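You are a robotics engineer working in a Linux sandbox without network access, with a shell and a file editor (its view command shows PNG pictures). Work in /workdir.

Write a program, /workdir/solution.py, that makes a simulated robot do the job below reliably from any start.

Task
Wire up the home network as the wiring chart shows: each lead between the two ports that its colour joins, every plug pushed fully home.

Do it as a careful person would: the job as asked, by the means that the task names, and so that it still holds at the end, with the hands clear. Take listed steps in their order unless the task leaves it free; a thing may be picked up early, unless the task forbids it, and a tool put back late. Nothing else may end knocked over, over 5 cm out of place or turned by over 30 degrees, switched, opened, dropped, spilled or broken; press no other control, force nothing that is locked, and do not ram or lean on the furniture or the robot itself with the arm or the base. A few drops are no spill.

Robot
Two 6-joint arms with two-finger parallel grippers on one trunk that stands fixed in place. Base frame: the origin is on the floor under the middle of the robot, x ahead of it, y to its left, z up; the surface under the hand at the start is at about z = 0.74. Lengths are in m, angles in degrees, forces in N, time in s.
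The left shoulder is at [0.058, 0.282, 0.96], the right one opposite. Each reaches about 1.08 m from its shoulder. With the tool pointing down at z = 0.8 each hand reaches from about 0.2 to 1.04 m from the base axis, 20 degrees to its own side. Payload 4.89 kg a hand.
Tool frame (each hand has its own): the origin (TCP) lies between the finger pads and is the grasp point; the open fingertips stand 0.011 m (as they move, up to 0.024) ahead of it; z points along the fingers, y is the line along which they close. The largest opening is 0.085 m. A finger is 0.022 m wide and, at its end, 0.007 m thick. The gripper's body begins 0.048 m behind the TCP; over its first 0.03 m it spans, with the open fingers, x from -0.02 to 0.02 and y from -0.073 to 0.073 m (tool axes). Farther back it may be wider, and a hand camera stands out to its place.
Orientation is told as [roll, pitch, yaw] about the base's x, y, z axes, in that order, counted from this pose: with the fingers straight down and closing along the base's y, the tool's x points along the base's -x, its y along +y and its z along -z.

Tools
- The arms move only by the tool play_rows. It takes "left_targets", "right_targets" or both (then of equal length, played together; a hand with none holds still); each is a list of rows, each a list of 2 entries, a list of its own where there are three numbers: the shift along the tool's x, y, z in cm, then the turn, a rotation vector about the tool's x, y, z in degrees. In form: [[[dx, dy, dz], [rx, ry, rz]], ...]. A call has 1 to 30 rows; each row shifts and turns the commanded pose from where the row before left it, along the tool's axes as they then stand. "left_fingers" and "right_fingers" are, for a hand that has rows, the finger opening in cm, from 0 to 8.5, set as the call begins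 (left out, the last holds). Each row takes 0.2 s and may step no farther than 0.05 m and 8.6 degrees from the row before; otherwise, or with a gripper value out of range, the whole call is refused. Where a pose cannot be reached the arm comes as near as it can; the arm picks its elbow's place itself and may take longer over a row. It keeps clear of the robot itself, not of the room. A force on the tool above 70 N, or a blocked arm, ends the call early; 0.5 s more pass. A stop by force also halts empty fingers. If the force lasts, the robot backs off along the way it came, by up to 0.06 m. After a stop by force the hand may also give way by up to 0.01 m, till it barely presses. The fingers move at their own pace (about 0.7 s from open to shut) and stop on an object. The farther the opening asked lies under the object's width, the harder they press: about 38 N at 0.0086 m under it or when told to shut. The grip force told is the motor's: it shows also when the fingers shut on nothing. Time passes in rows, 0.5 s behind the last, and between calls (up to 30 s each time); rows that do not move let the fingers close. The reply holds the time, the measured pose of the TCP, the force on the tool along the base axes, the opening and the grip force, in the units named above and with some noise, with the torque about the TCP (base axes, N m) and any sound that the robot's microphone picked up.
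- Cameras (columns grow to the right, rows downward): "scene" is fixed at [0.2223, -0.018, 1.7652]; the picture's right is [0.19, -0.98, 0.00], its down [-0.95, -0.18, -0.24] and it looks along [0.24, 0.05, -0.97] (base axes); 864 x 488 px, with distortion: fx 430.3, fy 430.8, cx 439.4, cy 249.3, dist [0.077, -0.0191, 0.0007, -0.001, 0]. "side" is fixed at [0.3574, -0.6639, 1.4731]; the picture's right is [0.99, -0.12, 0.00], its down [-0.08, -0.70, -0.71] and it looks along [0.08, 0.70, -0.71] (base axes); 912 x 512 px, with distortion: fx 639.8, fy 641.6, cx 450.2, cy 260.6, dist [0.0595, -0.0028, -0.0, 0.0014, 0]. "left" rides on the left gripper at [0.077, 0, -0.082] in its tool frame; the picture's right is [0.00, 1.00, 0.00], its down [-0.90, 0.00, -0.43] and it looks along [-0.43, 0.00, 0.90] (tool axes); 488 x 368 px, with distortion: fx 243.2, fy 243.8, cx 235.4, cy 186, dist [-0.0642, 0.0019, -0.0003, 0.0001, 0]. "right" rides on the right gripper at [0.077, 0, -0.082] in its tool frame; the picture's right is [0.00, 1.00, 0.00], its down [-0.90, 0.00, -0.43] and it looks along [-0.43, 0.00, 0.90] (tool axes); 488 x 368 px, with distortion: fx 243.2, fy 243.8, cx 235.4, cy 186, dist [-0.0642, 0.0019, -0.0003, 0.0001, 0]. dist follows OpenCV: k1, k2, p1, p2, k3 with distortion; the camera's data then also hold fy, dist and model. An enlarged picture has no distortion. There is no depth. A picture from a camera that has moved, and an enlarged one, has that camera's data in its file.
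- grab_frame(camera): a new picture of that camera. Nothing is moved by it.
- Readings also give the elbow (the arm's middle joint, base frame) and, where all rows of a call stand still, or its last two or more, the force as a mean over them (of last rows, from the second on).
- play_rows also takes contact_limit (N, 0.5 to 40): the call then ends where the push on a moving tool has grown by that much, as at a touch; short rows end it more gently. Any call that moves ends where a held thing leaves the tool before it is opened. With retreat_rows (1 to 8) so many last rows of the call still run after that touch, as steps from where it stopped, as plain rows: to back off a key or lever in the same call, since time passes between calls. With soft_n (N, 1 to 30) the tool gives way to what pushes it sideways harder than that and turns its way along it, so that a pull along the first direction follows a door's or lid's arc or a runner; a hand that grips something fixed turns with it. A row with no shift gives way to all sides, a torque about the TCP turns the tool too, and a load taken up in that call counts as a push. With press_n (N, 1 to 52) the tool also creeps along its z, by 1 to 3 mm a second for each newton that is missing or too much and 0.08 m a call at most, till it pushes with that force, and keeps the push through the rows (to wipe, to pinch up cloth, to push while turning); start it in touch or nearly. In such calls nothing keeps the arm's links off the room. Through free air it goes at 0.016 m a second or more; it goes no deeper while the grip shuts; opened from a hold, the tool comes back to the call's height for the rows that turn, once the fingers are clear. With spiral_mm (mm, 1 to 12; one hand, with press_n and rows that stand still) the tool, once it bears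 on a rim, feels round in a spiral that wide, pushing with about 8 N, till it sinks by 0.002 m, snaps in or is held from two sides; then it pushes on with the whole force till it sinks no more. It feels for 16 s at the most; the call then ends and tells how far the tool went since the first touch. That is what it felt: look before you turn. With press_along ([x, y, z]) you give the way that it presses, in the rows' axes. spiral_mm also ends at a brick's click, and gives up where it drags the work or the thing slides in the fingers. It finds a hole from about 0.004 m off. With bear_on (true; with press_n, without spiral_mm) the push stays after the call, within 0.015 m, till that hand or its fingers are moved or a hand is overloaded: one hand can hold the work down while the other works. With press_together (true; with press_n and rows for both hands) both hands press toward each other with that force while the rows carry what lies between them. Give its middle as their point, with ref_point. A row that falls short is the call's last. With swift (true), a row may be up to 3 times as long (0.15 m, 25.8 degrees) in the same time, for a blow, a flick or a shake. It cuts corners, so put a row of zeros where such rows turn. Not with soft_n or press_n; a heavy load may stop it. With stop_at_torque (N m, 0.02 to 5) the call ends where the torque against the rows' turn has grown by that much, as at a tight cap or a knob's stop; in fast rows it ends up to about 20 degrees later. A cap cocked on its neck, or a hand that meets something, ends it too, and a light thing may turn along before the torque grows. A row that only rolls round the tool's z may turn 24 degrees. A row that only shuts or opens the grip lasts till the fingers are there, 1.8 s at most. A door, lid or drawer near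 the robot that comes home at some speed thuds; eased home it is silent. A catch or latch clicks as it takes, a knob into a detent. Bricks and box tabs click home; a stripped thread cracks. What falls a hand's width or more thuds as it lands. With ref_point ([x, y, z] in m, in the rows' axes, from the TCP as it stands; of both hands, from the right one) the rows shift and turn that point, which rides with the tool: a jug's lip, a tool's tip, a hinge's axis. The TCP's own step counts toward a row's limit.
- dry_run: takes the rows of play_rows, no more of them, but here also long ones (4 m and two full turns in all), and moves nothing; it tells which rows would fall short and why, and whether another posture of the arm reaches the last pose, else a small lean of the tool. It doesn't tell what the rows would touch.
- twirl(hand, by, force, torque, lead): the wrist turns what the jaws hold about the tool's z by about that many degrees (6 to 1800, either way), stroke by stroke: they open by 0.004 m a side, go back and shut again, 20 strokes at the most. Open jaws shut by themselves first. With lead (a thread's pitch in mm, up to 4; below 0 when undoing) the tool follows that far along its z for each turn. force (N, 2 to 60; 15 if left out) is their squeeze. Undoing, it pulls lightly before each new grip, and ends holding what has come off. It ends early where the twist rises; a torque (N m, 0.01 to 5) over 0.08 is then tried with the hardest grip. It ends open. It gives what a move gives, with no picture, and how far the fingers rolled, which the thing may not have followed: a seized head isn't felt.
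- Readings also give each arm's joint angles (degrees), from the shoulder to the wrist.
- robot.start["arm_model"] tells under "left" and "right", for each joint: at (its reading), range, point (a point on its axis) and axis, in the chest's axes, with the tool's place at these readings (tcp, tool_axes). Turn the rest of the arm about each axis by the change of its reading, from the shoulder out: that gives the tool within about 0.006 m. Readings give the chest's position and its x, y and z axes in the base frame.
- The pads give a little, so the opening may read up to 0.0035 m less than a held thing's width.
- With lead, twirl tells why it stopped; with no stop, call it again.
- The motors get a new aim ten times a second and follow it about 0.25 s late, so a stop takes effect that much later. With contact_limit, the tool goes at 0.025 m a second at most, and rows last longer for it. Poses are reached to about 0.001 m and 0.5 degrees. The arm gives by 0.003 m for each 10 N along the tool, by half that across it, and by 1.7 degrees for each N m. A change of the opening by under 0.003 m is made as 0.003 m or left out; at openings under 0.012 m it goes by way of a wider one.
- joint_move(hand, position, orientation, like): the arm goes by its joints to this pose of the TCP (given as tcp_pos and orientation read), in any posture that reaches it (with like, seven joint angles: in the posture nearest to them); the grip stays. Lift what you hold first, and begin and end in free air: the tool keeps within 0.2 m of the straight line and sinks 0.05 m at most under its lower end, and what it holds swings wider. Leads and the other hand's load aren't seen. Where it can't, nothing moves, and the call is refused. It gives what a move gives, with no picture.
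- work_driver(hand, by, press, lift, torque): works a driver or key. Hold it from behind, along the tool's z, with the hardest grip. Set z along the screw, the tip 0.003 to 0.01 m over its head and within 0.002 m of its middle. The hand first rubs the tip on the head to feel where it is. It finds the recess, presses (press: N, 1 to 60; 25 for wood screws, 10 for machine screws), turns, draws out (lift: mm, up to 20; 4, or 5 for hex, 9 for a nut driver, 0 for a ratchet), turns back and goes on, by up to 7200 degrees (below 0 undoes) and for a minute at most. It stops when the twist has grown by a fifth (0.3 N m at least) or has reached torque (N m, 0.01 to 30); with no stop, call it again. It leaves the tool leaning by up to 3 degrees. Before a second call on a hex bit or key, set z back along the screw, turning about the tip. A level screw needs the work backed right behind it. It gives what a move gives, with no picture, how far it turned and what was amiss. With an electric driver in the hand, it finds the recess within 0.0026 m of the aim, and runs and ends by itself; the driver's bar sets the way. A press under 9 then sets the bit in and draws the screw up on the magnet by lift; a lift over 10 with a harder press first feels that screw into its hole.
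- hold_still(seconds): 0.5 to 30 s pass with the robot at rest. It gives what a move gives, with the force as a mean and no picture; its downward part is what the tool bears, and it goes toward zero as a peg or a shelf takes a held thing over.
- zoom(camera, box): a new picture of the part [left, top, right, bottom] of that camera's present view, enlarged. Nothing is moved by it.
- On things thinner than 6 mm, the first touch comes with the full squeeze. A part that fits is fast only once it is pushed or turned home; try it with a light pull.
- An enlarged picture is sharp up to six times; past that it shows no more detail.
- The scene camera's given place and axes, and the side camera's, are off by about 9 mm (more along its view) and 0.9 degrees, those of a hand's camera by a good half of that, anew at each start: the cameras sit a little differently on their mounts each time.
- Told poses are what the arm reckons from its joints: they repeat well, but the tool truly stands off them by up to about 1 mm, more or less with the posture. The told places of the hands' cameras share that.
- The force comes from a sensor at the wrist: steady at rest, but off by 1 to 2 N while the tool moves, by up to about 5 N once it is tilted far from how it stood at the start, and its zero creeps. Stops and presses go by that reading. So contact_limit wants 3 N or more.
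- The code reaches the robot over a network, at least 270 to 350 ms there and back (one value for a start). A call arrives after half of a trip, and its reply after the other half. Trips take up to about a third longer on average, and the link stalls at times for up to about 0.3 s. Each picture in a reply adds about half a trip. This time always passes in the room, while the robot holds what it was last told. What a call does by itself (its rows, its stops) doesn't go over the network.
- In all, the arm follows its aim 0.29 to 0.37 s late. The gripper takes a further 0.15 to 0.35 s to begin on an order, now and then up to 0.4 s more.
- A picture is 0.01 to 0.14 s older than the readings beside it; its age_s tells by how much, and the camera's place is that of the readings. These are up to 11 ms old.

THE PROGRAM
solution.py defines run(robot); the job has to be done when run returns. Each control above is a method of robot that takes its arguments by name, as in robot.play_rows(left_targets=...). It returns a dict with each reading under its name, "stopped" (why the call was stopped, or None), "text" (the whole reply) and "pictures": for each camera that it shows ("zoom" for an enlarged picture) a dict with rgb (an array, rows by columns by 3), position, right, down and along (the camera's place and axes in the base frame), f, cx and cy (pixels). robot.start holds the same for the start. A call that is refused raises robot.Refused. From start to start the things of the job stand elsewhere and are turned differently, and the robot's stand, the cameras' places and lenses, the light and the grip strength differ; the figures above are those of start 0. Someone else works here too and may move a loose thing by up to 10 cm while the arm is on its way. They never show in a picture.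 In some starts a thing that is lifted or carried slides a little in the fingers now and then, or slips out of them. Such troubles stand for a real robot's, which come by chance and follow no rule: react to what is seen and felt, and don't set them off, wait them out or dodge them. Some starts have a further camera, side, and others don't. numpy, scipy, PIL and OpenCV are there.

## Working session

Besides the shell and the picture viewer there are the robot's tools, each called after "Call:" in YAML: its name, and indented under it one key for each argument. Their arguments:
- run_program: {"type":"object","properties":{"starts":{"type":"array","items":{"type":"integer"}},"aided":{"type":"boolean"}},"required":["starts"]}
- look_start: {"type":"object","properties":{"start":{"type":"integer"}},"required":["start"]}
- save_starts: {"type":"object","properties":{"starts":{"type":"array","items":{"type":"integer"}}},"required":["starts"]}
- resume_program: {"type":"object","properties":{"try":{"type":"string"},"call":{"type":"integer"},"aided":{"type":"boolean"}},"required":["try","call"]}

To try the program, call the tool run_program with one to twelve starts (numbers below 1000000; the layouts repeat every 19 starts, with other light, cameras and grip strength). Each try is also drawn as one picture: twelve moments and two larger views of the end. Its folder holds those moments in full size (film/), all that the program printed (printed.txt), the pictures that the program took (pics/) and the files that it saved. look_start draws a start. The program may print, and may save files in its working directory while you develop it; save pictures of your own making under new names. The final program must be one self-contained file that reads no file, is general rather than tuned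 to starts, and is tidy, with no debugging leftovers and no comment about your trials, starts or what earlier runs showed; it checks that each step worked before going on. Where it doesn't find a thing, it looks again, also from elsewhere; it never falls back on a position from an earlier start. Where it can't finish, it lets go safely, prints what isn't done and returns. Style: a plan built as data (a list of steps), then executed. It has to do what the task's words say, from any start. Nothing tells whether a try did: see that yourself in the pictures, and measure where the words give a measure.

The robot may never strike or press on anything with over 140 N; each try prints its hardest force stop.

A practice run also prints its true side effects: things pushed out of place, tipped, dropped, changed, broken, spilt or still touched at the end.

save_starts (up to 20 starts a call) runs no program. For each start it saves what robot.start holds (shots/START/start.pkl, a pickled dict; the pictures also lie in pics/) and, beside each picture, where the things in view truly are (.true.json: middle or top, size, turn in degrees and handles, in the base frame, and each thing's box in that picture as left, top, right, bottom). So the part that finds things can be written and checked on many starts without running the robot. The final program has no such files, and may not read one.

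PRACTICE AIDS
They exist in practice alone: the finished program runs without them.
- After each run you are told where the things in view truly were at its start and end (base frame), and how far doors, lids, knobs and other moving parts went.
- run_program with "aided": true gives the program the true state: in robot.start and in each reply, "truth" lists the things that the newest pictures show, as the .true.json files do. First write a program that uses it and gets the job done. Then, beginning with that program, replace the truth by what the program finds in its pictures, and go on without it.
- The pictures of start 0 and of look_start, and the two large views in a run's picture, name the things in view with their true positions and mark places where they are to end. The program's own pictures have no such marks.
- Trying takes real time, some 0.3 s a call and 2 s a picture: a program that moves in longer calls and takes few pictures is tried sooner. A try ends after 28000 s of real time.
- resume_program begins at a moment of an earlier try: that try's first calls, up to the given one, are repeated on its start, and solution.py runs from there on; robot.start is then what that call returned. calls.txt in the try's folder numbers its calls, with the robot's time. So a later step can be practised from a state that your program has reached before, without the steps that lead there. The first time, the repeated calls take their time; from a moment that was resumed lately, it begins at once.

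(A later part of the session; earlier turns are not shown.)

```bash
cd /workdir && cat src/10_head.py src/20_robot.py src/30_rack.py
```

```text
"""Wire up the home network: five leads, ten plugs, as the wiring chart shows.

The hands find the row of devices, calibrate their cameras on its ports, and then work
through a plan of one step per port: find the plug, pick it up, push it home, check it.
Lengths are in m, angles in degrees and forces in N.
"""
import math
from contextlib import suppress
from dataclasses import dataclass, field, replace
from itertools import combinations, permutations

import cv2
import numpy as np
from scipy.ndimage import map_coordinates
from scipy.optimize import least_squares
from scipy.spatial.transform import Rotation

# ---------------------------------------------------------------- the job and its parts

CHART = {
    "black": ("battery 12 V", "modem POWER"),
    "red": ("battery 9 V", "router POWER"),
    "white": ("battery USB", "drive POWER"),
    "blue": ("modem LAN", "router WAN"),
    "yellow": ("router LAN 1", "drive LAN"),
}

# Each device: its left and right end along the row, its height and depth, its grey value.
DEVICES = {
    "modem": (0.2985, 0.191, 0.071, 0.076, 0.9),
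    "battery": (0.169, 0.021, 0.077, 0.086, 0.12),
    "router": (0.0035, -0.184, 0.071, 0.086, 0.9),
    "drive": (-0.2015, -0.3005, 0.080, 0.076, 0.35),
}

# Each port: its place along the row and the kind of plug that it takes.
PORTS = {
    "modem POWER": (0.2674, "barrel"),
    "modem LAN": (0.2234, "lan"),
    "battery 12 V": (0.1403, "barrel"),
    "battery 9 V": (0.0953, "barrel"),
    "battery USB": (0.0501, "usb"),
    "router POWER": (-0.0246, "barrel"),
    "router WAN": (-0.0679, "lan"),
    "router LAN 1": (-0.1118, "lan"),
    "router LAN 2": (-0.1548, "lan"),
    "drive POWER": (-0.2296, "barrel"),
    "drive LAN": (-0.2718, "lan"),
}
PORT_HEIGHT = 0.046
PORT_MARKS = {"barrel": (0.0073, 0.0073), "lan": (0.0137, 0.0100), "usb": (0.0143, 0.0068)}
TABLE_Z = 0.74

# Each kind of plug: the length, width and height of its body and of its metal tip.
BODY_LENGTH = 0.0265
BODIES = {"barrel": (BODY_LENGTH, 0.012, 0.012), "lan": (BODY_LENGTH, 0.015, 0.013), "usb": (BODY_LENGTH, 0.017, 0.010)}
TIPS = {"barrel": (0.010, 0.0055, 0.0055), "lan": (0.012, 0.0117, 0.008), "usb": (0.009, 0.012, 0.0045)}
ROUNDING = 0.003
BOOT_RADII = (0.0039, 0.0026)
BOOT_LENGTH = 0.010
LEAD_LENGTH = 0.47

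# ---------------------------------------------------------------- arms and cameras

TOOL_DOWN = np.diag([-1.0, 1.0, -1.0])
CAMERA_AT = np.array([0.077, 0.0, -0.082])
CAMERA_TILT = 25.5
CAMERA_AXES = Rotation.from_euler("y", -CAMERA_TILT, degrees=True).as_matrix() @ np.array(
    [[0.0, -1.0, 0.0], [1.0, 0.0, 0.0], [0.0, 0.0, 1.0]])
UP = np.array([0.0, 0.0, 1.0])
STILL = [[0.0, 0.0, 0.0], [0.0, 0.0, 0.0]]


class Setback(Exception):
    """An action did not work; the step may be tried again."""


def turned(angles):
    """The rotation matrix of [roll, pitch, yaw]."""
    return Rotation.from_euler("xyz", angles, degrees=True).as_matrix()


def heading(yaw):
    angle = np.radians(yaw)
    return np.stack([np.cos(angle), np.sin(angle), np.zeros_like(angle)], axis=-1)


def bearing(vector):
    return math.degrees(math.atan2(vector[1], vector[0]))


def wrapped(angle):
    return (angle + 180.0) % 360.0 - 180.0


@dataclass
class Shot:
    """A picture without distortion, and the camera that took it."""
    rgb: np.ndarray
    origin: np.ndarray
    axes: np.ndarray
    focal: float
    centre: np.ndarray

    def remounted(self, mount):
        """The same picture with the camera shifted and turned on its mount."""
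        return replace(self, origin=self.origin + self.axes @ mount[:3],
                       axes=self.axes @ Rotation.from_rotvec(mount[3:]).as_matrix())

    def project(self, points):
        local = (points - self.origin) @ self.axes
        return self.centre + self.focal * local[..., :2] / np.maximum(local[..., 2:], 1e-3)

    def holds(self, pixels, margin=1.0):
        size = np.array(self.rgb.shape[1::-1])
        return np.all((pixels > margin) & (pixels < size - 1 - margin), axis=-1)

    def sample(self, grid):
        """The colours at a grid of points, and which of them are in view."""
        pixels = self.project(grid).astype(np.float32)
        return cv2.remap(self.rgb, pixels, None, cv2.INTER_LINEAR, borderMode=cv2.BORDER_REPLICATE), self.holds(pixels)


class Hand:
    """One arm: its readings, the pose that it was last told, and its camera."""

    def __init__(self, robot, side):
        self.robot, self.side = robot, side
        self.sign = 1.0 if side == "left" else -1.0
        self.base = np.array(robot.start["arm_model"][side]["point"][0][:2])
        self.shoulder_z = robot.start["chest position"][2]
        self.lens = robot.start["pictures"][side]
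        self.mount, self.rack, self.white = np.zeros(6), None, np.ones(3)
        self.angles = np.zeros(3)
        self.read(robot.start)
        self.rest()

    def read(self, reply):
        self.pos = np.array(reply[self.side + "_tcp_pos"])
        self.angles = self.angles + wrapped(np.array(reply[self.side + "_orientation"]) - self.angles)
        self.force = np.array(reply[self.side + "_ft_force"])
        self.width = reply[self.side + "_gripper_width"]
        self.squeeze = reply[self.side + "_finger_force"]
        self.heard = str(reply.get("heard", ""))
        self.stopped = reply["stopped"]

    def rest(self):
        """Take the measured pose as the commanded one, as the robot does after a stop."""
        self.aim, self.aim_angles = self.pos.copy(), self.angles.copy()

    @property
    def axes(self):
        return turned(self.angles) @ TOOL_DOWN

    def play(self, rows, fingers=None, **options):
        options[self.side + "_targets"] = rows
        if fingers is not None:
            options[self.side + "_fingers"] = 100.0 * fingers
        try:
            reply = self.robot.play_rows(**options)
        except self.robot.Refused as refusal:
            self.rest()
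            raise Setback(f"a move was refused: {refusal}") from refusal
        self.angles = self.aim_angles.copy()
        self.read(reply)
        if self.stopped or "out of reach" in reply["text"]:
            self.stopped = self.stopped or "out of reach"
            self.rest()
        return not self.stopped

    def go(self, pos, angles=None, fingers=None, step=0.04, settle=0, **options):
        """Move in a straight line; tell whether the move ran to its end."""
        start = np.r_[self.aim, self.aim_angles]
        change = np.r_[pos, self.aim_angles if angles is None else angles] - start
        count = max(1, math.ceil(max(np.linalg.norm(change[:3]) / step, np.abs(change[3:]).sum() / 8.0) - 1e-6))
        poses = start + np.outer(np.minimum(np.arange(count + settle + 1) / count, 1.0), change)
        frames = turned(poses[:, 3:]) @ TOOL_DOWN
        rows = [[(100.0 * frames[i].T @ (poses[i + 1, :3] - poses[i, :3])).tolist(),
                 Rotation.from_matrix(frames[i].T @ frames[i + 1]).as_rotvec(degrees=True).tolist()]
                for i in range(count + settle)]
        chunk = min(30, math.ceil(150.0 * count / max(abs(change[5]), 1.0)))
        for first in range(0, len(rows), chunk):
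            last = min(first + chunk, len(rows))
            self.aim, self.aim_angles = poses[last, :3], poses[last, 3:]
            if not self.play(rows[first:last], fingers, **options):
                return False
        return True

    def travel(self, pos, angles, **options):
        """Move like go, but round the space that is too near to the shoulder."""
        middle, turn = (self.aim + pos) / 2, (self.aim_angles + angles) / 2
        outward = np.r_[middle[:2] - self.base, 0.0]
        if np.linalg.norm(outward) < 0.4 and self.slack(middle, turn) < 0.015:
            if not self.go(middle + 0.06 * outward / np.linalg.norm(outward), turn, **options):
                return False
        return self.go(pos, angles, **options)

    def shift(self, by, **options):
        return self.go(self.aim + by, **options)

    def trim(self, pos, angles, lead):
        """Step on by lead towards a pose, taking out what the measured pose is off to the sides."""
        miss = pos - self.pos
        along = lead / np.linalg.norm(lead)
        lean = np.asarray(angles) - self.angles
        self.go(self.aim + miss - 0.3 * (miss - (miss @ along) * along), self.aim_angles + 0.5 * lean * (np.abs(lean) > 0.3), step=0.002)

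    def grip(self, opening):
        self.play([STILL] * 4, opening)
        return self.width

    def arm_heading(self, wrist):
        offset = np.asarray(wrist)[:2] - self.base
        aside = math.asin(min(1.0, 0.134 / np.linalg.norm(offset)))
        return bearing(offset) + self.sign * math.degrees(aside)

    def slack(self, pos, angles):
        """How far the wrist is from its range's ends and the other shoulder; below 0 a pose is out of reach."""
        along = -turned(angles)[:, 2]
        wrist = pos - 0.242 * along
        facing = self.arm_heading(wrist)
        link = np.cross(along, heading(facing + 90.0))
        joint = wrist - 0.1 * link / np.linalg.norm(link)
        span = math.hypot((joint[:2] - self.base) @ heading(facing)[:2], joint[2] - self.shoulder_z)
        apart = np.linalg.norm(wrist[:2] - self.base * [1.0, -1.0])
        return min(span - 0.17, 0.79 - span, 0.01 * (168.0 - abs(angles[2] - facing)), 0.25 * (apart - 0.21))

    def yaw_for(self, pos, yaw):
        """The tool's yaw that is nearest to this one within the wrist's range."""
        facing = self.arm_heading(pos)
        return facing + float(np.clip(wrapped(yaw - facing), -165.0, 165.0))

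    def look(self, target, zoom):
        """An enlarged picture around a point."""
        lens = self.lens
        local = (self.axes @ CAMERA_AXES).T @ (target - self.pos - self.axes @ CAMERA_AT) - self.mount[:3]
        slope = local[:2] / local[2]
        middle = np.array([lens["cx"], lens["cy"]]) + lens["f"] * slope * (1.0 + lens["dist"][0] * min(slope @ slope, 1.5))
        size = np.array(lens["rgb"].shape[1::-1], float)
        half = size / (2.0 * zoom)
        middle = np.clip(middle, half, size - half)
        box = [int(round(value)) for value in (*(middle - half), *(middle + half))]
        picture = self.robot.zoom(camera=self.side, box=box)["pictures"]["zoom"]
        axes = Rotation.from_matrix(np.array([picture["right"], picture["down"], picture["along"]]).T).as_matrix()
        shot = Shot(picture["rgb"].astype(np.float32), np.array(picture["position"]), axes,
                    picture["f"], np.array([picture["cx"], picture["cy"]]))
        return shot.remounted(self.mount)


def view_pose(target, distance, tilt, yaw, pitch=None):
    """The tool pose from which the camera sees a point, tilted from the vertical by so much."""
    angles = np.array([0.0, CAMERA_TILT - tilt if pitch is None else pitch, yaw])
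    sight = math.sin(math.radians(tilt)) * heading(yaw) - math.cos(math.radians(tilt)) * UP
    return target - distance * sight - turned(angles) @ TOOL_DOWN @ CAMERA_AT, angles

# ---------------------------------------------------------------- the row of devices


@dataclass
class Rack:
    """The row of devices. Its frame: x into their fronts, y along them, z up from the table."""
    origin: np.ndarray
    yaw: float
    offsets: dict = field(default_factory=dict)

    def world(self, points):
        return self.origin + np.asarray(points) @ turned([0.0, 0.0, self.yaw]).T

    def local(self, points):
        return (np.asarray(points) - self.origin) @ turned([0.0, 0.0, self.yaw])

    def port(self, name):
        return self.world([0.0, PORTS[name][0] + self.offsets.get(name, 0.0), PORT_HEIGHT])


def plane_grid(corner, down, across, shape):
    """The points of a picture of that shape laid on a plane."""
    rows, columns = np.indices(shape)
    return corner + rows[..., None] * down + columns[..., None] * across


def mosaic(shots, grid):
    """Lay pictures on a grid of points; each point takes the one that has it nearest its middle."""
    image, best = np.zeros(grid.shape, np.float32), np.full(grid.shape[:2], np.inf)
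    for shot in shots:
        colours, seen = shot.sample(grid)
        size = np.array(shot.rgb.shape[1::-1])
        cost = np.where(seen, np.abs(shot.project(grid) / size - 0.5).max(axis=-1), np.inf)
        image[cost < best] = colours[cost < best]
        best = np.minimum(best, cost)
    return image, np.isfinite(best)


def find_rack(shots):
    """Find the light and dark tops of the four devices in pictures from above."""
    cell, top = 0.003, TABLE_Z + 0.074
    along = 0.32 - cell * np.arange(214)
    depth = 0.095 - cell * np.arange(37)
    pattern = np.full((len(depth), len(along)), 0.4, np.float32)
    for left, right, _, deep, grey in DEVICES.values():
        pattern[np.ix_((depth > 0) & (depth < deep), (along < left) & (along > right))] = grey
    best = (0.0, None)
    for yaw in np.arange(-24.0, 24.1, 1.0):
        frame = Rack(np.array([0.65, 0.0, top]), yaw)
        grid = frame.world(plane_grid(np.array([0.35, 0.65, 0.0]), np.array([-cell, 0, 0]), np.array([0, -cell, 0]), (230, 434)))
        image, seen = mosaic(shots, grid)
        grey = image.min(axis=-1)
        grey[~seen] = np.median(grey[seen])
        _, score, _, (column, row) = cv2.minMaxLoc(cv2.matchTemplate(grey, pattern, cv2.TM_CCOEFF_NORMED))
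        if score > best[0]:
            origin = grid[row, column] - depth[0] * heading(yaw) - along[0] * heading(yaw + 90.0)
            best = (score, Rack(np.array([origin[0], origin[1], TABLE_Z]), yaw))
    return best[1] if best[0] > 0.55 else None


def port_pattern(name, cell):
    """How a port looks from the front: a dark hole with a grey rim on its device's face."""
    kind = PORTS[name][1]
    wide, high = PORT_MARKS[kind]
    half = np.ceil((np.array([high, wide]) / 2 + 0.0022) / cell).astype(int)
    z, y = (np.indices(2 * half + 1) - half[:, None, None]) * cell
    out = np.hypot(y, z) - wide / 2 if kind == "barrel" else np.maximum(np.abs(y) - wide / 2, np.abs(z) - high / 2)
    face = DEVICES[name.split()[0]][4]
    pattern = np.interp(out, [-0.0005, -0.0002, 0.0002, 0.0005], [0.11, 0.5, 0.5, face])
    return cv2.GaussianBlur(pattern.astype(np.float32), (0, 0), 0.0003 / cell)


def peak(scores):
    """The best score of a map, and its place between the cells as (row, column) from the middle."""
    row, column = np.unravel_index(np.argmax(scores), scores.shape)
    if not (0 < row < scores.shape[0] - 1 and 0 < column < scores.shape[1] - 1):
        return 0.0, np.zeros(2)
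    place = []
    for index, (a, b, c) in ((row, scores[row - 1:row + 2, column]), (column, scores[row, column - 1:column + 2])):
        place.append(index + 0.5 * (a - c) / min(a - 2 * b + c, -1e-9))
    return scores[row, column], np.array(place) - (np.array(scores.shape) - 1) / 2


def port_scores(shot, rack, name, middle, reach, cell):
    """How well the port's pattern fits around a point of the face; None if that is out of view."""
    pattern = port_pattern(name, cell)
    shape = np.array(pattern.shape) + 2 * round(reach / cell)
    down, across = -cell * UP, -cell * heading(rack.yaw + 90.0)
    grid = plane_grid(middle - (shape[0] - 1) / 2 * down - (shape[1] - 1) / 2 * across, down, across, shape)
    colours, seen = shot.sample(grid)
    if seen.mean() < 0.9:
        return None
    return cv2.matchTemplate(colours.min(axis=-1), pattern, cv2.TM_CCOEFF_NORMED)


def locate_port(shot, rack, name, middle, reach=0.003):
    """The point of the face at which the picture shows the port, or None."""
    cell = 0.00025
    scores = port_scores(shot, rack, name, middle, reach, cell)
    score, (row, column) = (0.0, (0, 0)) if scores is None else peak(scores)
    return middle - cell * (row * UP + column * heading(rack.yaw + 90.0)) if score > 0.6 else None


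def sight_ports(shot, rack, reach):
    """The pixel of each port that a picture shows: first all ports together, then each alone."""
    cell = 0.0005
    maps = [port_scores(shot, rack, name, rack.port(name), reach, cell) for name in PORTS]
    maps = [cv2.dilate(scores, np.ones((3, 5))) + scores for scores in maps if scores is not None]
    if len(maps) < 2:
        return {}
    _, (row, column) = peak(sum(maps))
    shift = -cell * (row * UP + column * heading(rack.yaw + 90.0))
    places = {name: locate_port(shot, rack, name, rack.port(name) + shift) for name in PORTS}
    return {name: shot.project(place) for name, place in places.items() if place is not None}


def calibrate(shots, rack):
    """Solve for the camera's mount and the ports' places from pictures at several angles.

    Gives the mount, the rack and the number of sightings that agree, within 0.5 mm, on them.
    """
    names = list(PORTS)

    def unpack(values):
        return values[:6], Rack(values[6:9], math.degrees(values[9]), dict(zip(names, values[10:])))

    def misses(values, sightings):
        mount, frame = unpack(values)
        result = []
        for shot, pixels in zip(shots, sightings):
            if pixels:
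                shot = shot.remounted(mount)
                points = np.array([frame.port(name) for name in pixels])
                scale = np.linalg.norm(points - shot.origin, axis=1, keepdims=True) / shot.focal
                result.append((shot.project(points) - np.array(list(pixels.values()))) * scale)
        return np.concatenate(result) if result else np.zeros((0, 2))

    def cost(values, sightings):
        return np.r_[misses(values, sightings).ravel(), 0.02 * values[:6], 0.1 * values[10:]] * 1000.0

    values = np.r_[np.zeros(6), rack.origin, math.radians(rack.yaw), np.zeros(len(names))]
    for reach, tolerance in ((0.018, 2.0), (0.005, 0.4), (0.003, 0.3)):
        mount, frame = unpack(values)
        sightings = [sight_ports(shot.remounted(mount), frame, reach) for shot in shots]
        for loss in ("soft_l1", "cauchy"):
            values = least_squares(cost, values, args=(sightings,), loss=loss, f_scale=tolerance, x_scale=0.001, max_nfev=40).x
    return (*unpack(values), int((np.linalg.norm(misses(values, sightings), axis=1) < 0.0005).sum()))
```

```bash
cd /workdir && cat src/40_plugs.py
```

```text
# ---------------------------------------------------------------- plugs in pictures


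@dataclass
class Plug:
    """A plug: pos is the middle of its body's front end, and its x axis points to its tip."""
    colour: str
    kind: str
    pos: np.ndarray
    angles: np.ndarray
    score: float = 0.0
    strands: np.ndarray = None

    def world(self, points):
        return self.pos + np.asarray(points) @ turned(self.angles).T

    @property
    def middle(self):
        return self.world([-BODY_LENGTH / 2, 0.0, 0.0])

    @property
    def on_side(self):
        return abs(self.angles[0]) > 45.0

    @property
    def section(self):
        """Its width and height as it lies."""
        _, wide, high = BODIES[self.kind]
        return (high, wide) if self.on_side else (wide, high)


def kinds_of(colour):
    return sorted({PORTS[name][1] for name in CHART[colour]})


def ramp(values, low, high):
    return np.clip((values - low) / (high - low), 0.0, 1.0).astype(np.float32)


def tints(rgb, white):
    """Log brightness and how red, yellow and blue each pixel is, against a neutral colour."""
    red, green, blue = np.moveaxis(np.log((rgb + 3.0 * white) / white), -1, 0)
    warm, sunny = red - green, green - blue
    return (red + green + blue) / 3, {"red": warm - 0.6 * np.abs(sunny),
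                                      "yellow": sunny - 2.0 * np.abs(warm - 0.18),
                                      "blue": -1.5 * sunny - 0.5 * np.abs(warm + 0.28)}


def likeness(rgb, white, cell):
    """For each lead's colour, how like it each pixel of a view from above is, from 0 to 1."""
    light, hues = tints(cv2.GaussianBlur(rgb, (0, 0), 0.6), white)
    size = np.maximum(np.round(np.array(light.shape[::-1]) * cell / 0.002).astype(int), 2)
    coarse = np.clip(cv2.resize(light, tuple(size), interpolation=cv2.INTER_AREA) * 45.0, 0, 255).astype(np.uint8)
    lift = light - cv2.resize(cv2.medianBlur(coarse, 39), light.shape[::-1]) / 45.0
    maps = {"red": ramp(hues["red"], 0.2, 0.5), "yellow": ramp(hues["yellow"], 0.3, 0.7), "blue": ramp(hues["blue"], 0.2, 0.45)}
    _, steady_hues = tints(cv2.GaussianBlur(rgb, (0, 0), 0.9) + 9.0 * white, white)
    plain = 1.0 - ramp(np.maximum.reduce(list(steady_hues.values())), 0.13, 0.3)
    return {**maps, "black": plain * ramp(-lift, 0.2, 0.45), "white": plain * ramp(lift, 0.08, 0.28)}


def table_top(rgb, seen, skipped, white, cell):
    """Where a view from above shows the table: all but wide patches that are coloured, dark, rough or unseen."""
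    red, green, blue = np.moveaxis(np.log((cv2.GaussianBlur(rgb, (0, 0), 0.001 / cell) + 3.0 * white) / white), -1, 0)
    ripple = cv2.GaussianBlur(np.abs(green - cv2.GaussianBlur(green, (0, 0), 0.002 / cell)), (0, 0), 0.003 / cell)
    other = ((np.hypot(red - green, green - blue) > 0.12) | (green < np.median(green) - 0.6)
             | (ripple > max(0.012, 1.8 * np.percentile(ripple[seen], 30))))
    small, large = (np.ones((2 * round(size / cell / 2) + 1,) * 2, np.uint8) for size in (0.008, 0.075))
    other = cv2.morphologyEx(((other & ~skipped) | ~seen).astype(np.uint8), cv2.MORPH_CLOSE, small)
    return seen & (cv2.morphologyEx(other, cv2.MORPH_OPEN, large) == 0)


def stencil(kind, wide, yaw, cell):
    """Weights that add up to 1 over a lone plug of that width, with its middle at the centre."""
    half = round(0.044 / cell)
    x, y = (half - np.indices((2 * half + 1,) * 2)) * cell
    cosine, sine, _ = heading(yaw)
    along, aside = x * cosine + y * sine, np.abs(y * cosine - x * sine)
    end = BODY_LENGTH / 2

    def band(back, front, inner, outer):
        edges = np.minimum.reduce([along - back, front - along, aside - inner, outer - aside])
        weights = ramp(edges, -cell / 2, cell / 2)
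        return weights / weights.sum()

    return (0.45 * band(-end + 0.001, end - 0.001, -1.0, wide / 2 - 0.001)
            + 0.25 * band(-end + 0.002, end - 0.002, wide / 2 - 0.003, wide / 2 - 0.0007)
            + 0.17 * band(-end - BOOT_LENGTH, -end, -1.0, 0.0025)
            + 0.13 * band(-end - 0.022, -end - BOOT_LENGTH, -1.0, 0.0016)
            - 0.3 * band(-end, end, wide / 2 + 0.0015, wide / 2 + 0.0045)
            - 0.2 * band(-end - 0.010, -end - 0.002, 0.0048, wide / 2 + 0.002)
            - 0.12 * band(end + 0.002, end + 0.009, -1.0, wide / 2 + 0.001)
            - 0.6 * band(end + 0.014, end + 0.024, -1.0, 0.016))


def match_plugs(colour, like, grid, yaw, allowed, turns=36):
    """The plugs of a colour in a view from above whose top points along yaw, the best first."""
    cell = float(np.linalg.norm(grid[0, 0] - grid[0, 1]))
    poses = [(kind, turn) for kind in kinds_of(colour) for turn in np.arange(turns) * 360.0 / turns]
    scores, which = np.zeros(like.shape, np.float32), np.zeros(like.shape, int)
    for index, (kind, turn) in enumerate(poses):
        fits = cv2.filter2D(like, -1, stencil(kind, BODIES[kind][1], turn, cell), borderType=cv2.BORDER_CONSTANT)
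        which[fits > scores] = index
        scores = np.maximum(scores, fits)
    scores[~allowed] = 0.0
    plugs = []
    while len(plugs) < 5 and scores.max() > 0.4:
        _, score, _, (column, row) = cv2.minMaxLoc(scores)
        kind, turn = poses[which[row, column]]
        front = grid[row, column] + BODY_LENGTH / 2 * heading(yaw + turn)
        plugs.append(Plug(colour, kind, front, np.array([0.0, 0.0, wrapped(yaw + turn)]), score))
        cv2.circle(scores, (column, row), round(0.013 / cell), 0.0, -1)
    return plugs


def solids(kind):
    """Points on the surface of a plug's body, boot and tip, which are each convex."""
    corners = np.array([[x, y, z] for x in (-1, 1) for y in (-1, 1) for z in (-1, 1)], float)
    octant = np.array([[i, j, 6 - i - j] for i in range(7) for j in range(7 - i)], float)
    octant /= np.linalg.norm(octant, axis=1, keepdims=True)
    half = np.array(BODIES[kind]) / 2
    body = (corners[:, None] * (half - ROUNDING + ROUNDING * octant)).reshape(-1, 3) - [half[0], 0, 0]
    around = np.linspace(0.0, 2 * math.pi, 24, endpoint=False)
    ring = np.c_[np.zeros(24), np.cos(around), np.sin(around)]
    boot = np.r_[BOOT_RADII[0] * ring - [2 * half[0], 0, 0], BOOT_RADII[1] * ring - [2 * half[0] + BOOT_LENGTH, 0, 0]]
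    length, wide, high = TIPS[kind]
    rim = ring * wide / 2 if kind == "barrel" else corners[4:] * [0, wide / 2, high / 2]
    return body, boot, np.r_[rim, rim + [length, 0, 0]]


def outline(plug, shot):
    """Points of the plug's coloured outline in a picture (in its own frame), with their outward normals."""
    parts = solids(plug.kind)
    pixels = [shot.project(plug.world(part)).astype(np.float32) for part in parts]
    orders = [cv2.convexHull(flat, returnPoints=False)[:, 0] for flat in pixels]
    eye = (shot.origin - plug.pos) @ turned(plug.angles)
    points, normals = [], []
    for part, hidden_by in ((0, (1, 2) if eye[0] > 0.0 else (1,)), (1, (0,))):
        loop = np.r_[orders[part], orders[part][0]]
        flat = pixels[part][loop]
        run = np.r_[0.0, np.cumsum(np.linalg.norm(np.diff(flat, axis=0), axis=1))]
        spots = np.arange(0.0, run[-1], 0.0008 * shot.focal / np.linalg.norm(eye))
        side = np.searchsorted(run, spots, side="right") - 1
        share = ((spots - run[side]) / (run[side + 1] - run[side]))[:, None]
        local = parts[part][loop[side]] * (1 - share) + parts[part][loop[side + 1]] * share
        along = (flat[side + 1] - flat[side]) / (run[side + 1] - run[side])[:, None]
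        where = shot.project(plug.world(local))
        keep = shot.holds(where, 6.0)
        for other in hidden_by:
            hull = pixels[other][orders[other]]
            keep &= np.array([cv2.pointPolygonTest(hull, (float(u), float(v)), True) < -2.0 for u, v in where])
        if part == 1:
            keep &= local[:, 0] > -BODY_LENGTH - BOOT_LENGTH + 1e-5
        points.append(local[keep])
        normals.append(np.c_[along[:, 1], -along[:, 0]][keep])
    return np.concatenate(points), np.concatenate(normals)


def contrast(shot, colour, white):
    """A picture in which a plug of that colour is higher than what lies round it."""
    light, hues = tints(cv2.GaussianBlur(shot.rgb, (0, 0), 0.8), white)
    if colour in hues:
        return np.clip(hues[colour], 0.05, 0.8).astype(np.float32)
    return (light if colour == "white" else -light).astype(np.float32)


def edges(plug, shot, image, reach):
    """Where the picture has the edge for each point of the outline, and how strong it is."""
    points, normals = outline(plug, shot)
    pixel = np.linalg.norm(plug.middle - shot.origin) / shot.focal
    start = shot.project(plug.world(points))
    span = max(3, round(reach / pixel))
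    offsets = np.arange(-span - 2, span + 3)
    lines = (start[:, None] + offsets[:, None] * normals[:, None]).astype(np.float32)
    if not len(lines):
        return points, normals, start, np.zeros(0), pixel
    profile = cv2.remap(image, lines, None, cv2.INTER_LINEAR, borderMode=cv2.BORDER_REPLICATE)
    drop = profile[:, :-4] + profile[:, 1:-3] - profile[:, 3:-1] - profile[:, 4:]
    drop = cv2.blur(drop, (1, 3))
    best = np.clip(np.argmax(drop * (1.0 - 0.5 * (offsets[2:-2] / span) ** 2), axis=1), 1, 2 * span - 1)
    a, b, c = (drop[np.arange(len(best)), best + step] for step in (-1, 0, 1))
    found = best - span + np.clip(0.5 * (a - c) / np.minimum(a - 2 * b + c, -1e-6), -0.5, 0.5)
    return points, normals, start + found[:, None] * normals, ramp(b, 0.05, 0.3), pixel


def posed(plug, moves):
    """The front end and angles of a plug shifted (ahead, aside, up) and turned about its middle."""
    angles = plug.angles + moves[..., 3:]
    middle = plug.middle + moves[..., :3] @ turned([0.0, 0.0, plug.angles[2]]).T
    return middle + BODY_LENGTH / 2 * turned(angles)[..., 0], angles


def edge_maps(image, normals):
    """For eight directions, how sharply the picture falls along each; and the nearest one for each normal."""
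    slopes = np.stack([cv2.Sobel(image, cv2.CV_32F, 1, 0), cv2.Sobel(image, cv2.CV_32F, 0, 1)], axis=-1) / 8.0
    size = np.linalg.norm(slopes, axis=-1) + 1e-6
    falls = [-slopes @ heading(45.0 * k)[:2] for k in range(8)]
    which = np.round(np.arctan2(normals[:, 1], normals[:, 0]) / (math.pi / 4)).astype(int) % 8
    return [ramp(fall, 0.015, 0.07) * ramp(fall / size, 0.6, 0.85) for fall in falls], which


def search_poses(plug, shots, images, leeway):
    """Try thousands of poses round a plug's, closing in on that whose outline best lies on edges."""
    random = np.random.default_rng(0)
    outlines = [[part[::2] for part in outline(plug, shot)] for shot in shots]
    maps = [edge_maps(image, normals) for image, (_, normals) in zip(images, outlines)]
    trials = np.r_[np.zeros((1, 6)), random.uniform(-2.2, 2.2, (20000, 6))]
    for blur, kept in ((0.0012, 400), (0.0009, 200), (0.0006, 100), (0.0004, 30), (0.0002, 1)):
        pos, angles = posed(plug, trials * leeway)
        frames, merits = turned(angles).transpose(0, 2, 1), []
        for shot, (points, _), (falls, which) in zip(shots, outlines, maps):
            spread = blur * shot.focal / np.linalg.norm(plug.middle - shot.origin)
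            disc = cv2.getStructuringElement(cv2.MORPH_ELLIPSE, (2 * int(0.8 * spread) + 1,) * 2)
            pixels = shot.project(pos[:, None] + points @ frames).astype(np.float32)
            for k in np.unique(which):
                near = cv2.GaussianBlur(cv2.dilate(falls[k], disc), (0, 0), 0.6 * spread)
                merits.append(cv2.remap(near, pixels[:, which == k], None, cv2.INTER_LINEAR))
        merit = np.concatenate(merits, axis=1).mean(axis=1) - 0.003 * (trials ** 2).sum(axis=1)
        best = trials[np.argsort(-merit)[:kept]]
        scatter = np.minimum(0.8 * blur * np.array([1.0, 1.0, 1.0, 5000.0, 4000.0, 3000.0]) / leeway, 0.7)
        trials = np.r_[best, np.repeat(best, 6000 // kept, axis=0) + scatter * random.normal(size=(6000, 6))]
    return best[0]


def fit_plug(plug, shots, white, leeway):
    """Move a plug's outline onto its edges in the pictures.

    leeway tells how far it may be off ahead, aside and up, and in roll, pitch and yaw.
    The score of the result is the part of the outline that lies on an edge.
    """
    if min(len(outline(plug, shot)[0]) for shot in shots) < 20:
        return replace(plug, score=0.0)
    images, leeway = [contrast(shot, plug.colour, white) for shot in shots], np.asarray(leeway, float)

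    def moved(values):
        pos, angles = posed(plug, values * leeway)
        return replace(plug, pos=pos, angles=angles)

    def misses(values, found):
        trial = moved(values)
        return np.concatenate([((shot.project(trial.world(points)) - targets) * normals).sum(axis=1) * pixel
                               for shot, (points, normals, targets, _, pixel) in zip(shots, found)])

    values = search_poses(plug, shots, images, leeway)
    for reach in (0.0015, 0.001, 0.0007, 0.0005):
        found = [edges(moved(values), shot, image, reach) for shot, image in zip(shots, images)]
        strength = np.concatenate([item[3] for item in found])
        if len(strength) < 20:
            return replace(plug, score=0.0)
        for _ in range(4):
            miss = misses(values, found)
            slopes = np.array([misses(values + 1e-3 * unit, found) - miss for unit in np.eye(6)]).T / 1e-3
            weights = strength / (1.0 + (miss / (0.3 * reach)) ** 2) ** 2 / (0.0004 + 0.5 * reach) ** 2
            values -= np.linalg.solve(slopes.T @ (slopes * weights[:, None]) + np.eye(6), slopes.T @ (weights * miss) + values)
    return replace(moved(values), score=float(np.mean(strength * (np.abs(misses(values, found)) < 0.0003))))
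```

```bash
cd /workdir && cat src/50_hand.py
```

```text
# ---------------------------------------------------------------- handling one plug

CELL = 0.001
FINGER_REACH = 0.024
GRIP_BACK = 0.0145
GRIP_HEIGHT = 0.0188
THINNEST_PLUG = 0.007
THINNEST_CABLE = 0.0008
CABLE_OPENING = 0.013
CABLE_STEP = 0.005
TRAVEL_HEIGHT = 0.125
CLEAR_HEIGHT = 0.3
RACK_HEIGHT = 0.082
RACK_HALF_LENGTH = 0.315


@dataclass
class Grip:
    """Where a held plug's front end lies from the TCP (x ahead, z up), and how it is pitched."""
    plug: Plug
    offset: np.ndarray
    pitch: float

    def plug_in(self, hand):
        return replace(self.plug, pos=hand.pos + turned(hand.angles) @ self.offset,
                       angles=hand.angles + [self.plug.angles[0], self.pitch, 0.0])

    def tool_pose(self, front, yaw):
        """The tool pose in which the plug lies level with its front end at that point."""
        angles = np.array([0.0, -self.pitch, yaw])
        return front - turned(angles) @ self.offset, angles


def over(hand, pos, height=TRAVEL_HEIGHT):
    return np.array([pos[0], pos[1], hand.rack.origin[2] + height])


def gripper_points(pos, angles, opening):
    """Points on the sides of the gripper and under its camera."""
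    heights = np.arange(-FINGER_REACH, 0.0701, 0.004)
    wide = np.interp(heights, [-FINGER_REACH, -0.005, 0.027, 0.07], [opening / 2 + 0.007, opening / 2 + 0.017, opening / 2 + 0.033, 0.066])
    deep = np.interp(heights, [-FINGER_REACH, 0.027, 0.046, 0.047], [0.011, 0.015, 0.015, 0.02])
    points = [np.c_[x * deep, y * wide, heights] for x in (-1, 1) for y in np.linspace(-1, 1, 9)]
    points.append(np.array([[x, y, 0.062] for x in (-0.1, -0.055) for y in (-0.025, 0.025)]))
    return pos + np.concatenate(points) @ turned(angles).T


def off_table(hand, pos, angles, opening, gap):
    """The TCP's place, raised if need be so that the gripper keeps a gap to the table."""
    return pos + max(0.0, hand.rack.origin[2] + gap - gripper_points(pos, angles, opening)[:, 2].min()) * UP


def has_room(rack, seated, pos, angles, opening):
    """Whether the gripper can come down to this pose past the devices and the plugs in them."""
    x, y, z = rack.local(gripper_points(pos, angles, opening)).T
    hits = (x > -0.002) & (np.abs(y) < RACK_HALF_LENGTH) & (z < RACK_HEIGHT)
    for name in seated:
        half = np.where(x > -0.04, 0.011, 0.005)
        hits |= (x > -0.06) & (np.abs(y - PORTS[name][0]) < half) & (z < PORT_HEIGHT + half)
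    return not hits.any()


def grasp_pose(hand, plug):
    """The tool pose for gripping a plug, leaning back for one that points up, and the opening to come down with."""
    yaw = hand.yaw_for(plug.middle, plug.angles[2])
    angles = np.array([0.0, max(plug.angles[1], -25.0) if plug.angles[1] < -4.5 else 0.0, yaw])
    opening = plug.section[0] + 0.010 + 0.0005 * abs(wrapped(yaw - plug.angles[2]))
    pos = plug.world([-GRIP_BACK, 0.0, 0.0]) + turned(angles) @ [0.0, 0.0, GRIP_HEIGHT]
    return off_table(hand, pos, angles, opening, 0.0008), angles, opening


@dataclass
class View:
    """A level rectangle seen from above: its points, their colours, which were seen, and which leads they are like."""
    grid: np.ndarray
    rgb: np.ndarray
    seen: np.ndarray
    like: dict

    @property
    def cables(self):
        return np.maximum.reduce(list(self.like.values()))

    def pixels(self, points):
        """The rows and columns of points."""
        corner = self.grid[0, 0]
        return (points - corner) @ np.array([self.grid[1, 0] - corner, self.grid[0, 1] - corner]).T / CELL ** 2

    def sample(self, image, points):
        return map_coordinates(image, np.moveaxis(self.pixels(points), -1, 0), order=1)


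def top_view(shots, white, middle, yaw, extent):
    ahead, left = heading(yaw), heading(yaw + 90.0)
    shape = tuple(round(side / CELL) for side in extent)
    grid = plane_grid(middle + extent[0] / 2 * ahead + extent[1] / 2 * left, -CELL * ahead, -CELL * left, shape)
    rgb, seen = mosaic(shots, grid)
    if not seen.any():
        raise Setback("the camera did not get the place in view")
    rgb[~seen] = np.median(rgb[seen], axis=0)
    return View(grid, rgb, seen, likeness(rgb, white, CELL))


def strands_near(shot, white, plug):
    """The points (x, y in the plug's frame) at which cable other than its own end lies round a plug."""
    view = top_view([shot], white, plug.middle - 0.002 * UP, plug.angles[2], (0.13, 0.09))
    x, y, _ = np.moveaxis((view.grid - plug.pos) @ turned([0.0, 0.0, plug.angles[2]]), -1, 0)
    body = (x < 0.006) & (np.abs(y) < np.where(x > -BODY_LENGTH - 0.004, plug.section[0] / 2 + 0.0025, 0.0055))
    tip = (x > -0.002) & (x < TIPS[plug.kind][0] + 0.007) & (np.abs(y) < TIPS[plug.kind][1] / 2 + 0.003)
    light = tints(view.rgb, white)[0].astype(np.float32)
    masks = {colour: values > 0.95 for colour, values in view.like.items()}
    masks["black"] &= ~body & ~tip & (light < np.median(light) - 0.6)
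    masks["white"] = ~tip & (view.like["white"] > 0.15) & (cv2.morphologyEx(light, cv2.MORPH_TOPHAT, np.ones((7, 7))) > 0.14)
    masks[plug.colour] &= ~body
    found = np.zeros(x.shape, bool)
    for mask in masks.values():
        mask = cv2.morphologyEx((view.seen & mask).astype(np.uint8), cv2.MORPH_OPEN, np.ones((2, 2)))
        _, labels, stats, _ = cv2.connectedComponentsWithStats(mask)
        found |= (mask > 0) & (np.hypot(stats[:, 2], stats[:, 3]) > 16)[labels]
    return np.c_[x[found], y[found]]


def fit_guess(hand, guess, shots):
    """The best fit of either kind of a lead's plugs round a guess, lying flat or on its side, low or propped up."""
    fits = []
    for height in (0.009, 0.026):
        sight = guess.middle - shots[-1].origin
        pos = guess.pos + sight * (hand.rack.origin[2] + height - guess.middle[2]) / sight[2]
        for roll in (0.0, 90.0):
            for kind in kinds_of(guess.colour):
                if not roll or kind != "barrel" and max(fit.score for fit in fits) < 0.85:
                    start = Plug(guess.colour, kind, pos, np.array([roll, 0.0, guess.angles[2]]))
                    fit = fit_plug(start, shots, hand.white, [0.004, 0.003, 0.004, 12.0, 12.0, 6.0])
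                    fits.append(replace(fit, score=fit.score - 0.0005 * roll))
        if max(fit.score for fit in fits) > 0.6:
            break
    return max(fits, key=lambda fit: fit.score)


def examine(hand, plug):
    """Look at a plug from nearby, from two sides, and give its exact kind and pose."""
    pos, (_, _, yaw), opening = grasp_pose(hand, plug)
    aside = heading(yaw + 90.0)
    if aside @ heading(hand.rack.yaw) * (hand.rack.local(pos)[0] + 0.15) > 0.0:
        aside = -aside
    shots = []
    for spot in (over(hand, pos + 0.06 * aside, TRAVEL_HEIGHT + 0.02), over(hand, pos)):
        hand.travel(spot, [0.0, 0.0, yaw], fingers=opening, settle=1)
        shots.append(hand.look(plug.middle, 2.8))
    view = top_view(shots[1:], hand.white, plug.middle, yaw, (0.13, 0.13))
    near = view.seen & (np.linalg.norm(view.grid - plug.middle, axis=-1) < 0.02)
    best = replace(plug, score=0.0)
    for guess in match_plugs(plug.colour, view.like[plug.colour], view.grid, yaw, near)[:2] + [plug]:
        if best.score < 0.6:
            best = max(best, fit_guess(hand, guess, shots), key=lambda fit: fit.score)
    if best.score < 0.42 or any(np.linalg.norm(best.pos - hand.rack.port(name)) < 0.005 for name in CHART[plug.colour]):
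        raise Setback("no loose plug where one seemed to lie")
    if abs(best.angles[1]) < 4.5 and best.middle[2] < over(hand, best.pos, best.section[1] / 2 + 0.0035)[2]:
        flat = replace(best, pos=over(hand, best.pos, best.section[1] / 2), angles=best.angles * [1.0, 0.0, 1.0])
        best = fit_plug(flat, shots[1:], hand.white, [0.002, 0.002, 0.00005, 3.0, 0.1, 2.0])
    return replace(best, strands=strands_near(shots[1], hand.white, best))


def lower(hand, pos, angles):
    """Come down to a pose, the last part slowly; tell whether nothing was in the way."""
    done = (hand.go(pos + 0.006 * UP, angles, step=0.005, contact_limit=4.0)
            and hand.go(pos, angles, step=0.0015, contact_limit=4.0))
    if not done:
        hand.shift(0.0005 * UP)
    return done


def rise(hand, fingers=None, height=TRAVEL_HEIGHT):
    """Lift the empty hand; if a loop of cable holds a finger, follow its pull till it slips off."""
    if fingers is not None:
        hand.grip(fingers)
    idle = hand.force
    for _ in range(6):
        goal = over(hand, hand.aim, height)
        if hand.aim[2] > goal[2] - 0.002 or hand.go(goal, step=0.015, contact_limit=6.0):
            return
        pull = hand.rack.origin - hand.pos if hand.stopped == "out of reach" else hand.force - idle
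        hand.shift(0.04 * heading(bearing(pull)) - 0.01 * UP, step=0.01, contact_limit=8.0)
    raise Setback("a finger is caught in a lead")


def crowded(plug, opening):
    """Whether other cable lies where the fingers would close on a plug."""
    x, y = plug.strands.T
    return np.sum((x > -BODY_LENGTH - 0.004) & (x < -0.002) & (np.abs(y) < opening / 2 + 0.006)) > 20


def pick(hand, plug, seated):
    """Grip a plug by the sides of its body, and draw it from under any cable on its tip."""
    pos, angles, opening = grasp_pose(hand, plug)
    hand.go(over(hand, pos), angles, fingers=opening)
    lower(hand, pos, angles)
    if hand.pos[2] > pos[2] + 0.0055:
        raise Setback("the fingers came down on something")
    seen = fit_plug(plug, [hand.look(plug.middle, 2.8)], hand.white, [0.006, 0.002, 0.0007, 4.0, 3.0, 5.0])
    if seen.score < 0.4:
        raise Setback("the plug has moved")
    pos = grasp_pose(hand, replace(seen, angles=np.r_[plug.angles[:2], seen.angles[2]]))[0]
    if np.linalg.norm(pos[:2] - hand.pos[:2]) > 0.002 and has_room(hand.rack, seated, pos, angles, opening):
        hand.go(np.r_[pos[:2], hand.aim[2]], step=0.003, contact_limit=6.0)
    width = hand.grip(0.0)
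    if width < THINNEST_PLUG:
        raise Setback("the fingers shut on nothing")
    offset = turned(hand.angles).T @ (seen.pos - hand.pos) * [1.0, 0.0, 1.0]
    lies = [replace(seen, kind=kind, angles=np.array([roll, 0.0, 0.0])) for kind in kinds_of(plug.colour) for roll in (0.0, 90.0)]
    grip = Grip(min(lies, key=lambda lie: abs(lie.section[0] - width)), offset, seen.angles[1] - hand.angles[1])
    x, y = plug.strands.T
    back = hand.aim - 0.022 * heading(angles[2]) + 0.002 * UP
    if np.any((x > -BODY_LENGTH / 2) & (x < TIPS[plug.kind][0]) & (np.abs(y) < 0.012)) and has_room(hand.rack, seated, back, angles, width):
        hand.go(back, step=0.004, contact_limit=4.0)
    return grip


def carry(hand, pos, angles):
    """Lift the held plug and take it over a pose, stopping if its lead catches."""
    for spot, turn in ((over(hand, hand.aim), hand.aim_angles), (over(hand, pos), angles)):
        arrived = hand.travel(spot, turn, step=0.02, contact_limit=6.0)
        if hand.width < THINNEST_PLUG:
            raise Setback("the plug slipped out")
        if not arrived:
            raise Setback("the lead is caught")


def drag_pose(rack, plug):
    """The tool pose in which the shut fingertips lie on a plug."""
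    x, y, z = rack.local(plug.middle)
    return rack.world([min(x + 0.003, -0.0175), y, z + plug.section[1] / 2 + FINGER_REACH]), np.array([0.0, 0.0, rack.yaw])


def drag_out(hand, plug, distance):
    """Lay the shut fingertips on a plug, and draw it till it is that far from the devices."""
    rack = hand.rack
    pos, angles = drag_pose(rack, plug)
    hand.go(over(hand, pos), angles, fingers=0.0)
    if hand.go(pos + 0.008 * UP, step=0.005, contact_limit=4.0):
        hand.go(over(hand, pos, plug.section[1] + FINGER_REACH - 0.004), step=0.001, contact_limit=3.0)
    if not hand.stopped or hand.pos[2] > pos[2] + 0.008:
        raise Setback("the fingertips did not meet the plug")
    depth = rack.local(plug.middle)[0]
    way = -heading(rack.yaw) * (distance + depth + 0.022)
    if depth > -0.013:
        way = -0.018 * heading(rack.yaw) - 0.035 * heading(plug.angles[2])
    hand.shift(-0.0013 * UP)
    hand.shift(way, step=0.004, contact_limit=12.0)
    rise(hand)


def follow_cable(view, plug):
    """Points along a plug's cable, from its boot on, found by keeping the best of many smooth paths."""
    like = cv2.GaussianBlur(np.maximum(view.like[plug.colour], 0.4 * view.cables), (0, 0), 0.001 / CELL)
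    bends = np.arange(-30.0, 31.0, 6.0)
    paths = plug.world([[-BODY_LENGTH - BOOT_LENGTH, aside, 0.0] for aside in (-0.002, 0.0, 0.002)])[:, None]
    yaws, merits = np.full(3, plug.angles[2] + 180.0), np.zeros(3)
    for _ in range(56):
        ways = (yaws[:, None] + bends).ravel()
        ends = np.repeat(paths[:, -1], len(bends), axis=0) + CABLE_STEP * heading(ways)
        gains = (merits[:, None] - (bends / 36.0) ** 2).ravel() + view.sample(like, ends)
        order = np.argsort(-gains)
        distinct = np.unique(np.round(np.c_[ends[order] / 0.0015, ways[order] / 12.0]), axis=0, return_index=True)[1]
        kept = order[np.sort(distinct)[:300]]
        paths, yaws, merits = np.concatenate([paths[kept // len(bends)], ends[kept, None]], axis=1), ways[kept], gains[kept]
    return paths[0]


@dataclass
class Hold:
    """A place at which to grip a plug's cable: the tool's pose, the yaw away from the plug, and how far off that is."""
    pos: np.ndarray
    angles: np.ndarray
    away: float
    length: float


def cable_holds(hand, view, plug, path, seated):
    """The places at which a hand can grip a plug's cable; those near the plug and clear of other cable first."""
    under_fingers = [[x, side * y, 0.0] for x in np.linspace(-0.014, 0.014, 15) for y in (0.006, 0.008, 0.01, 0.012, 0.014) for side in (-1, 1)]
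    cables, holds = view.cables, []
    for index in range(3, len(path) - 2):
        away = bearing(path[index + 2] - path[index - 2])
        facing = hand.arm_heading(path[index])
        hold = Hold(over(hand, path[index], FINGER_REACH + 0.0008), np.array([0.0, 0.0, facing + wrapped(2.0 * (away - facing)) / 2.0]),
                    away, BODY_LENGTH / 2 + BOOT_LENGTH + index * CABLE_STEP)
        own = view.sample(view.like[plug.colour], path[index - 2:index + 3]).mean()
        crowding = view.sample(cables, path[index] + under_fingers @ turned(hold.angles).T).mean()
        if own > 0.5 and hand.slack(hold.pos, hold.angles) > 0.015 and has_room(hand.rack, seated, hold.pos, hold.angles, CABLE_OPENING):
            holds.append((2.0 * crowding + 0.1 * (1.0 - own) + 0.6 * abs(hold.length - 0.05), index, hold))
    return [hold for _, _, hold in sorted(holds)]


def tug(hand, colour, hold, pos, angles):
    """Grip a plug's cable, and draw the plug after the hand to that pose."""
    hand.travel(over(hand, hold.pos), hold.angles, fingers=CABLE_OPENING, settle=1)
    ground = over(hand, hold.pos, 0.004)
    view = top_view([hand.look(ground, 2.8)], hand.white, ground, hold.angles[2], (0.09, 0.09))
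    offsets = np.linspace(-0.008, 0.008, 17)
    across, along = (np.outer(offsets, heading(hold.angles[2] + turn)) for turn in (90.0, 0.0))
    ridge = view.sample(cv2.GaussianBlur(view.like[colour], (0, 0), 0.0015 / CELL), ground + across[:, None] + along).mean(axis=1)
    if ridge.max() < 0.4:
        raise Setback("the cable is not where it seemed to lie")
    spot = hold.pos + across[np.argmax(ridge - 20.0 * np.abs(offsets))]
    hand.go(over(hand, spot))
    lower(hand, spot, hold.angles)
    if hand.pos[2] > spot[2] + 0.006:
        raise Setback("the fingers came down on something")
    if hand.grip(0.0) < THINNEST_CABLE:
        raise Setback("the fingers shut on nothing")
    if hand.go(np.r_[hand.aim[:2], pos[2]] + 0.025 * heading(hold.away), step=0.005, contact_limit=5.0):
        hand.go(pos, angles, step=0.01, contact_limit=5.0)
    rise(hand, CABLE_OPENING + 0.005)


def put_down(hand, grip, place, roll):
    """Lay the held plug on the table at a place, rolled by so much."""
    angles = np.array([roll, -np.clip(grip.pitch, -10.0, 25.0), hand.yaw_for(place.pos, place.angles[2])])
    pos = over(hand, place.pos, grip.plug.section[1] / 2 + 0.001) - turned(angles) @ grip.offset
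    pos = off_table(hand, pos, angles, hand.width + 0.012, 0.002)
    carry(hand, pos, angles)
    lower(hand, pos, angles)
    rise(hand, hand.width + 0.012)


def measure_grip(hand, grip):
    """Look at the held plug; give the grip as it is now, or None, and the picture."""
    known = grip.plug_in(hand)
    shot = hand.look(known.world([-0.005, 0.0, 0.0]), 2.5)
    for leeway in ([0.003, 0.0018, 0.0008, 1.0, 3.0, 1.0], [0.006, 0.001, 0.003, 1.0, 12.0, 1.0]):
        seen = fit_plug(known, [shot], hand.white, leeway)
        if seen.score > 0.3:
            held = replace(grip.plug, score=seen.score)
            return Grip(held, turned(hand.angles).T @ (seen.pos - hand.pos), seen.angles[1] - hand.angles[1]), shot
    return None, shot


def recentre(hand, grip):
    """Mend the calibration by how far a held plug seemed to lie off the middle of the fingers."""
    if grip.plug.score > 0.5:
        error = 0.7 * grip.offset[1]
        hand.mount = hand.mount - error * np.eye(6)[0]
        hand.rack = replace(hand.rack, origin=hand.rack.world([0.0, -0.7 * error, 0.0]))


def snapped_in(hand):
    return "snap" in hand.heard or "click" in hand.heard


def push_home(hand, grip, port):
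    """Push the held plug into a port till it goes no farther; tell whether it snapped in."""
    inward, tip = heading(hand.rack.yaw), TIPS[grip.plug.kind][0]
    idle, snapped, push = hand.force @ inward, False, 0.0
    gap = (port - grip.plug_in(hand).pos) @ inward
    for _ in range(14):
        before, stroke = gap, 0.002 if push > 35.0 else 0.004
        hand.shift(stroke * inward, step=0.001)
        push, gap = idle - hand.force @ inward, (port - grip.plug_in(hand).pos) @ inward
        snapped = snapped or snapped_in(hand)
        on_face = push > 10.0 and gap > tip - 0.003 and before - gap < 0.15 * stroke
        if hand.stopped or on_face or push > (25.0 if snapped else 56.0) or gap < -0.006:
            break
    hand.go(hand.pos, hand.aim_angles)
    return snapped


def feel_for_port(hand):
    """Feel round with the held plug's tip on the device till it finds the hole; tell whether it snapped in."""
    hand.play([STILL] * 2, press_n=12.0, spiral_mm=5.0, press_along=(hand.axes.T @ heading(hand.rack.yaw)).tolist())
    hand.rest()
    return snapped_in(hand)


def insert(hand, grip, name):
    """Bring the held plug before a port, line it up by sight and push it home; tell whether that worked."""
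    rack = hand.rack
    port, inward, tip = rack.port(name), heading(rack.yaw), TIPS[grip.plug.kind][0]
    carry(hand, *grip.tool_pose(port - (tip + 0.013) * inward, rack.yaw))
    for up in (0.0005, 0.002, -0.002):
        if not hand.go(*grip.tool_pose(port - (tip + 0.013) * inward, rack.yaw), step=0.005, settle=1, contact_limit=6.0):
            if (port - grip.plug_in(hand).pos) @ inward > tip - 0.002:
                return False
            break
        grip, shot = measure_grip(hand, grip)
        if grip is None or not -8.0 < grip.pitch < 28.0 or grip.offset[0] < 0.011:
            return False
        aim = locate_port(shot, rack, name, port, 0.0045)
        if aim is None:
            aim, grip = port, replace(grip, offset=grip.offset * [1.0, 0.0, 1.0])
        aim = aim + up * UP
        if not hand.go(*grip.tool_pose(aim - (tip + 0.006) * inward, rack.yaw), step=0.004, contact_limit=5.0):
            continue
        for gap in (0.003, 0.001):
            hand.trim(*grip.tool_pose(aim - (tip + gap) * inward, rack.yaw), 0.002 * inward)
        home = push_home(hand, grip, port)
        if not home and (port - grip.plug_in(hand).pos) @ inward > tip - 0.003:
            home = feel_for_port(hand) | push_home(hand, grip, port)
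        if hand.width < THINNEST_PLUG:
            raise Setback("the plug slipped out")
        seen = None if home else measure_grip(hand, grip)[0]
        if home or (seen is not None and (port - seen.plug_in(hand).pos) @ inward < 0.002):
            break
        grip = seen or grip
    else:
        hand.shift(-0.025 * inward, step=0.005, contact_limit=25.0)
        return False
    rise(hand, hand.width + 0.012)
    recentre(hand, grip)
    return True


def press_again(hand, plug, name):
    """Grip a plug that stands in its port, and push it home."""
    pos, angles = plug.world([-GRIP_BACK - 0.002, 0.0, GRIP_HEIGHT]), np.array([0.0, 0.0, hand.rack.yaw])
    hand.go(over(hand, pos), angles, fingers=plug.section[0] + 0.01)
    if lower(hand, pos, angles) and hand.grip(0.0) > THINNEST_PLUG:
        push_home(hand, Grip(plug, turned(hand.angles).T @ (plug.pos - hand.pos), 0.0), hand.rack.port(name))
    rise(hand, plug.section[0] + 0.012)


def plug_in_port(hand, colour, name):
    """Look at a port from above, from up to three places; give the plug that is in it, or None."""
    rack = hand.rack
    home = Plug(colour, PORTS[name][1], rack.port(name) - 0.001 * heading(rack.yaw), np.array([0.0, 0.0, rack.yaw]))
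    for aside in (0.0, 0.04, -0.04):
        hand.travel(over(hand, home.world([-0.015, hand.sign * aside, 0.0]), TRAVEL_HEIGHT + 0.02), home.angles, fingers=0.03, settle=1)
        fit = fit_plug(home, [hand.look(home.middle, 4.0)], hand.white, [0.004, 0.001, 0.0002, 1.0, 1.5, 2.0])
        if fit.score > 0.45:
            return fit
    return None
```

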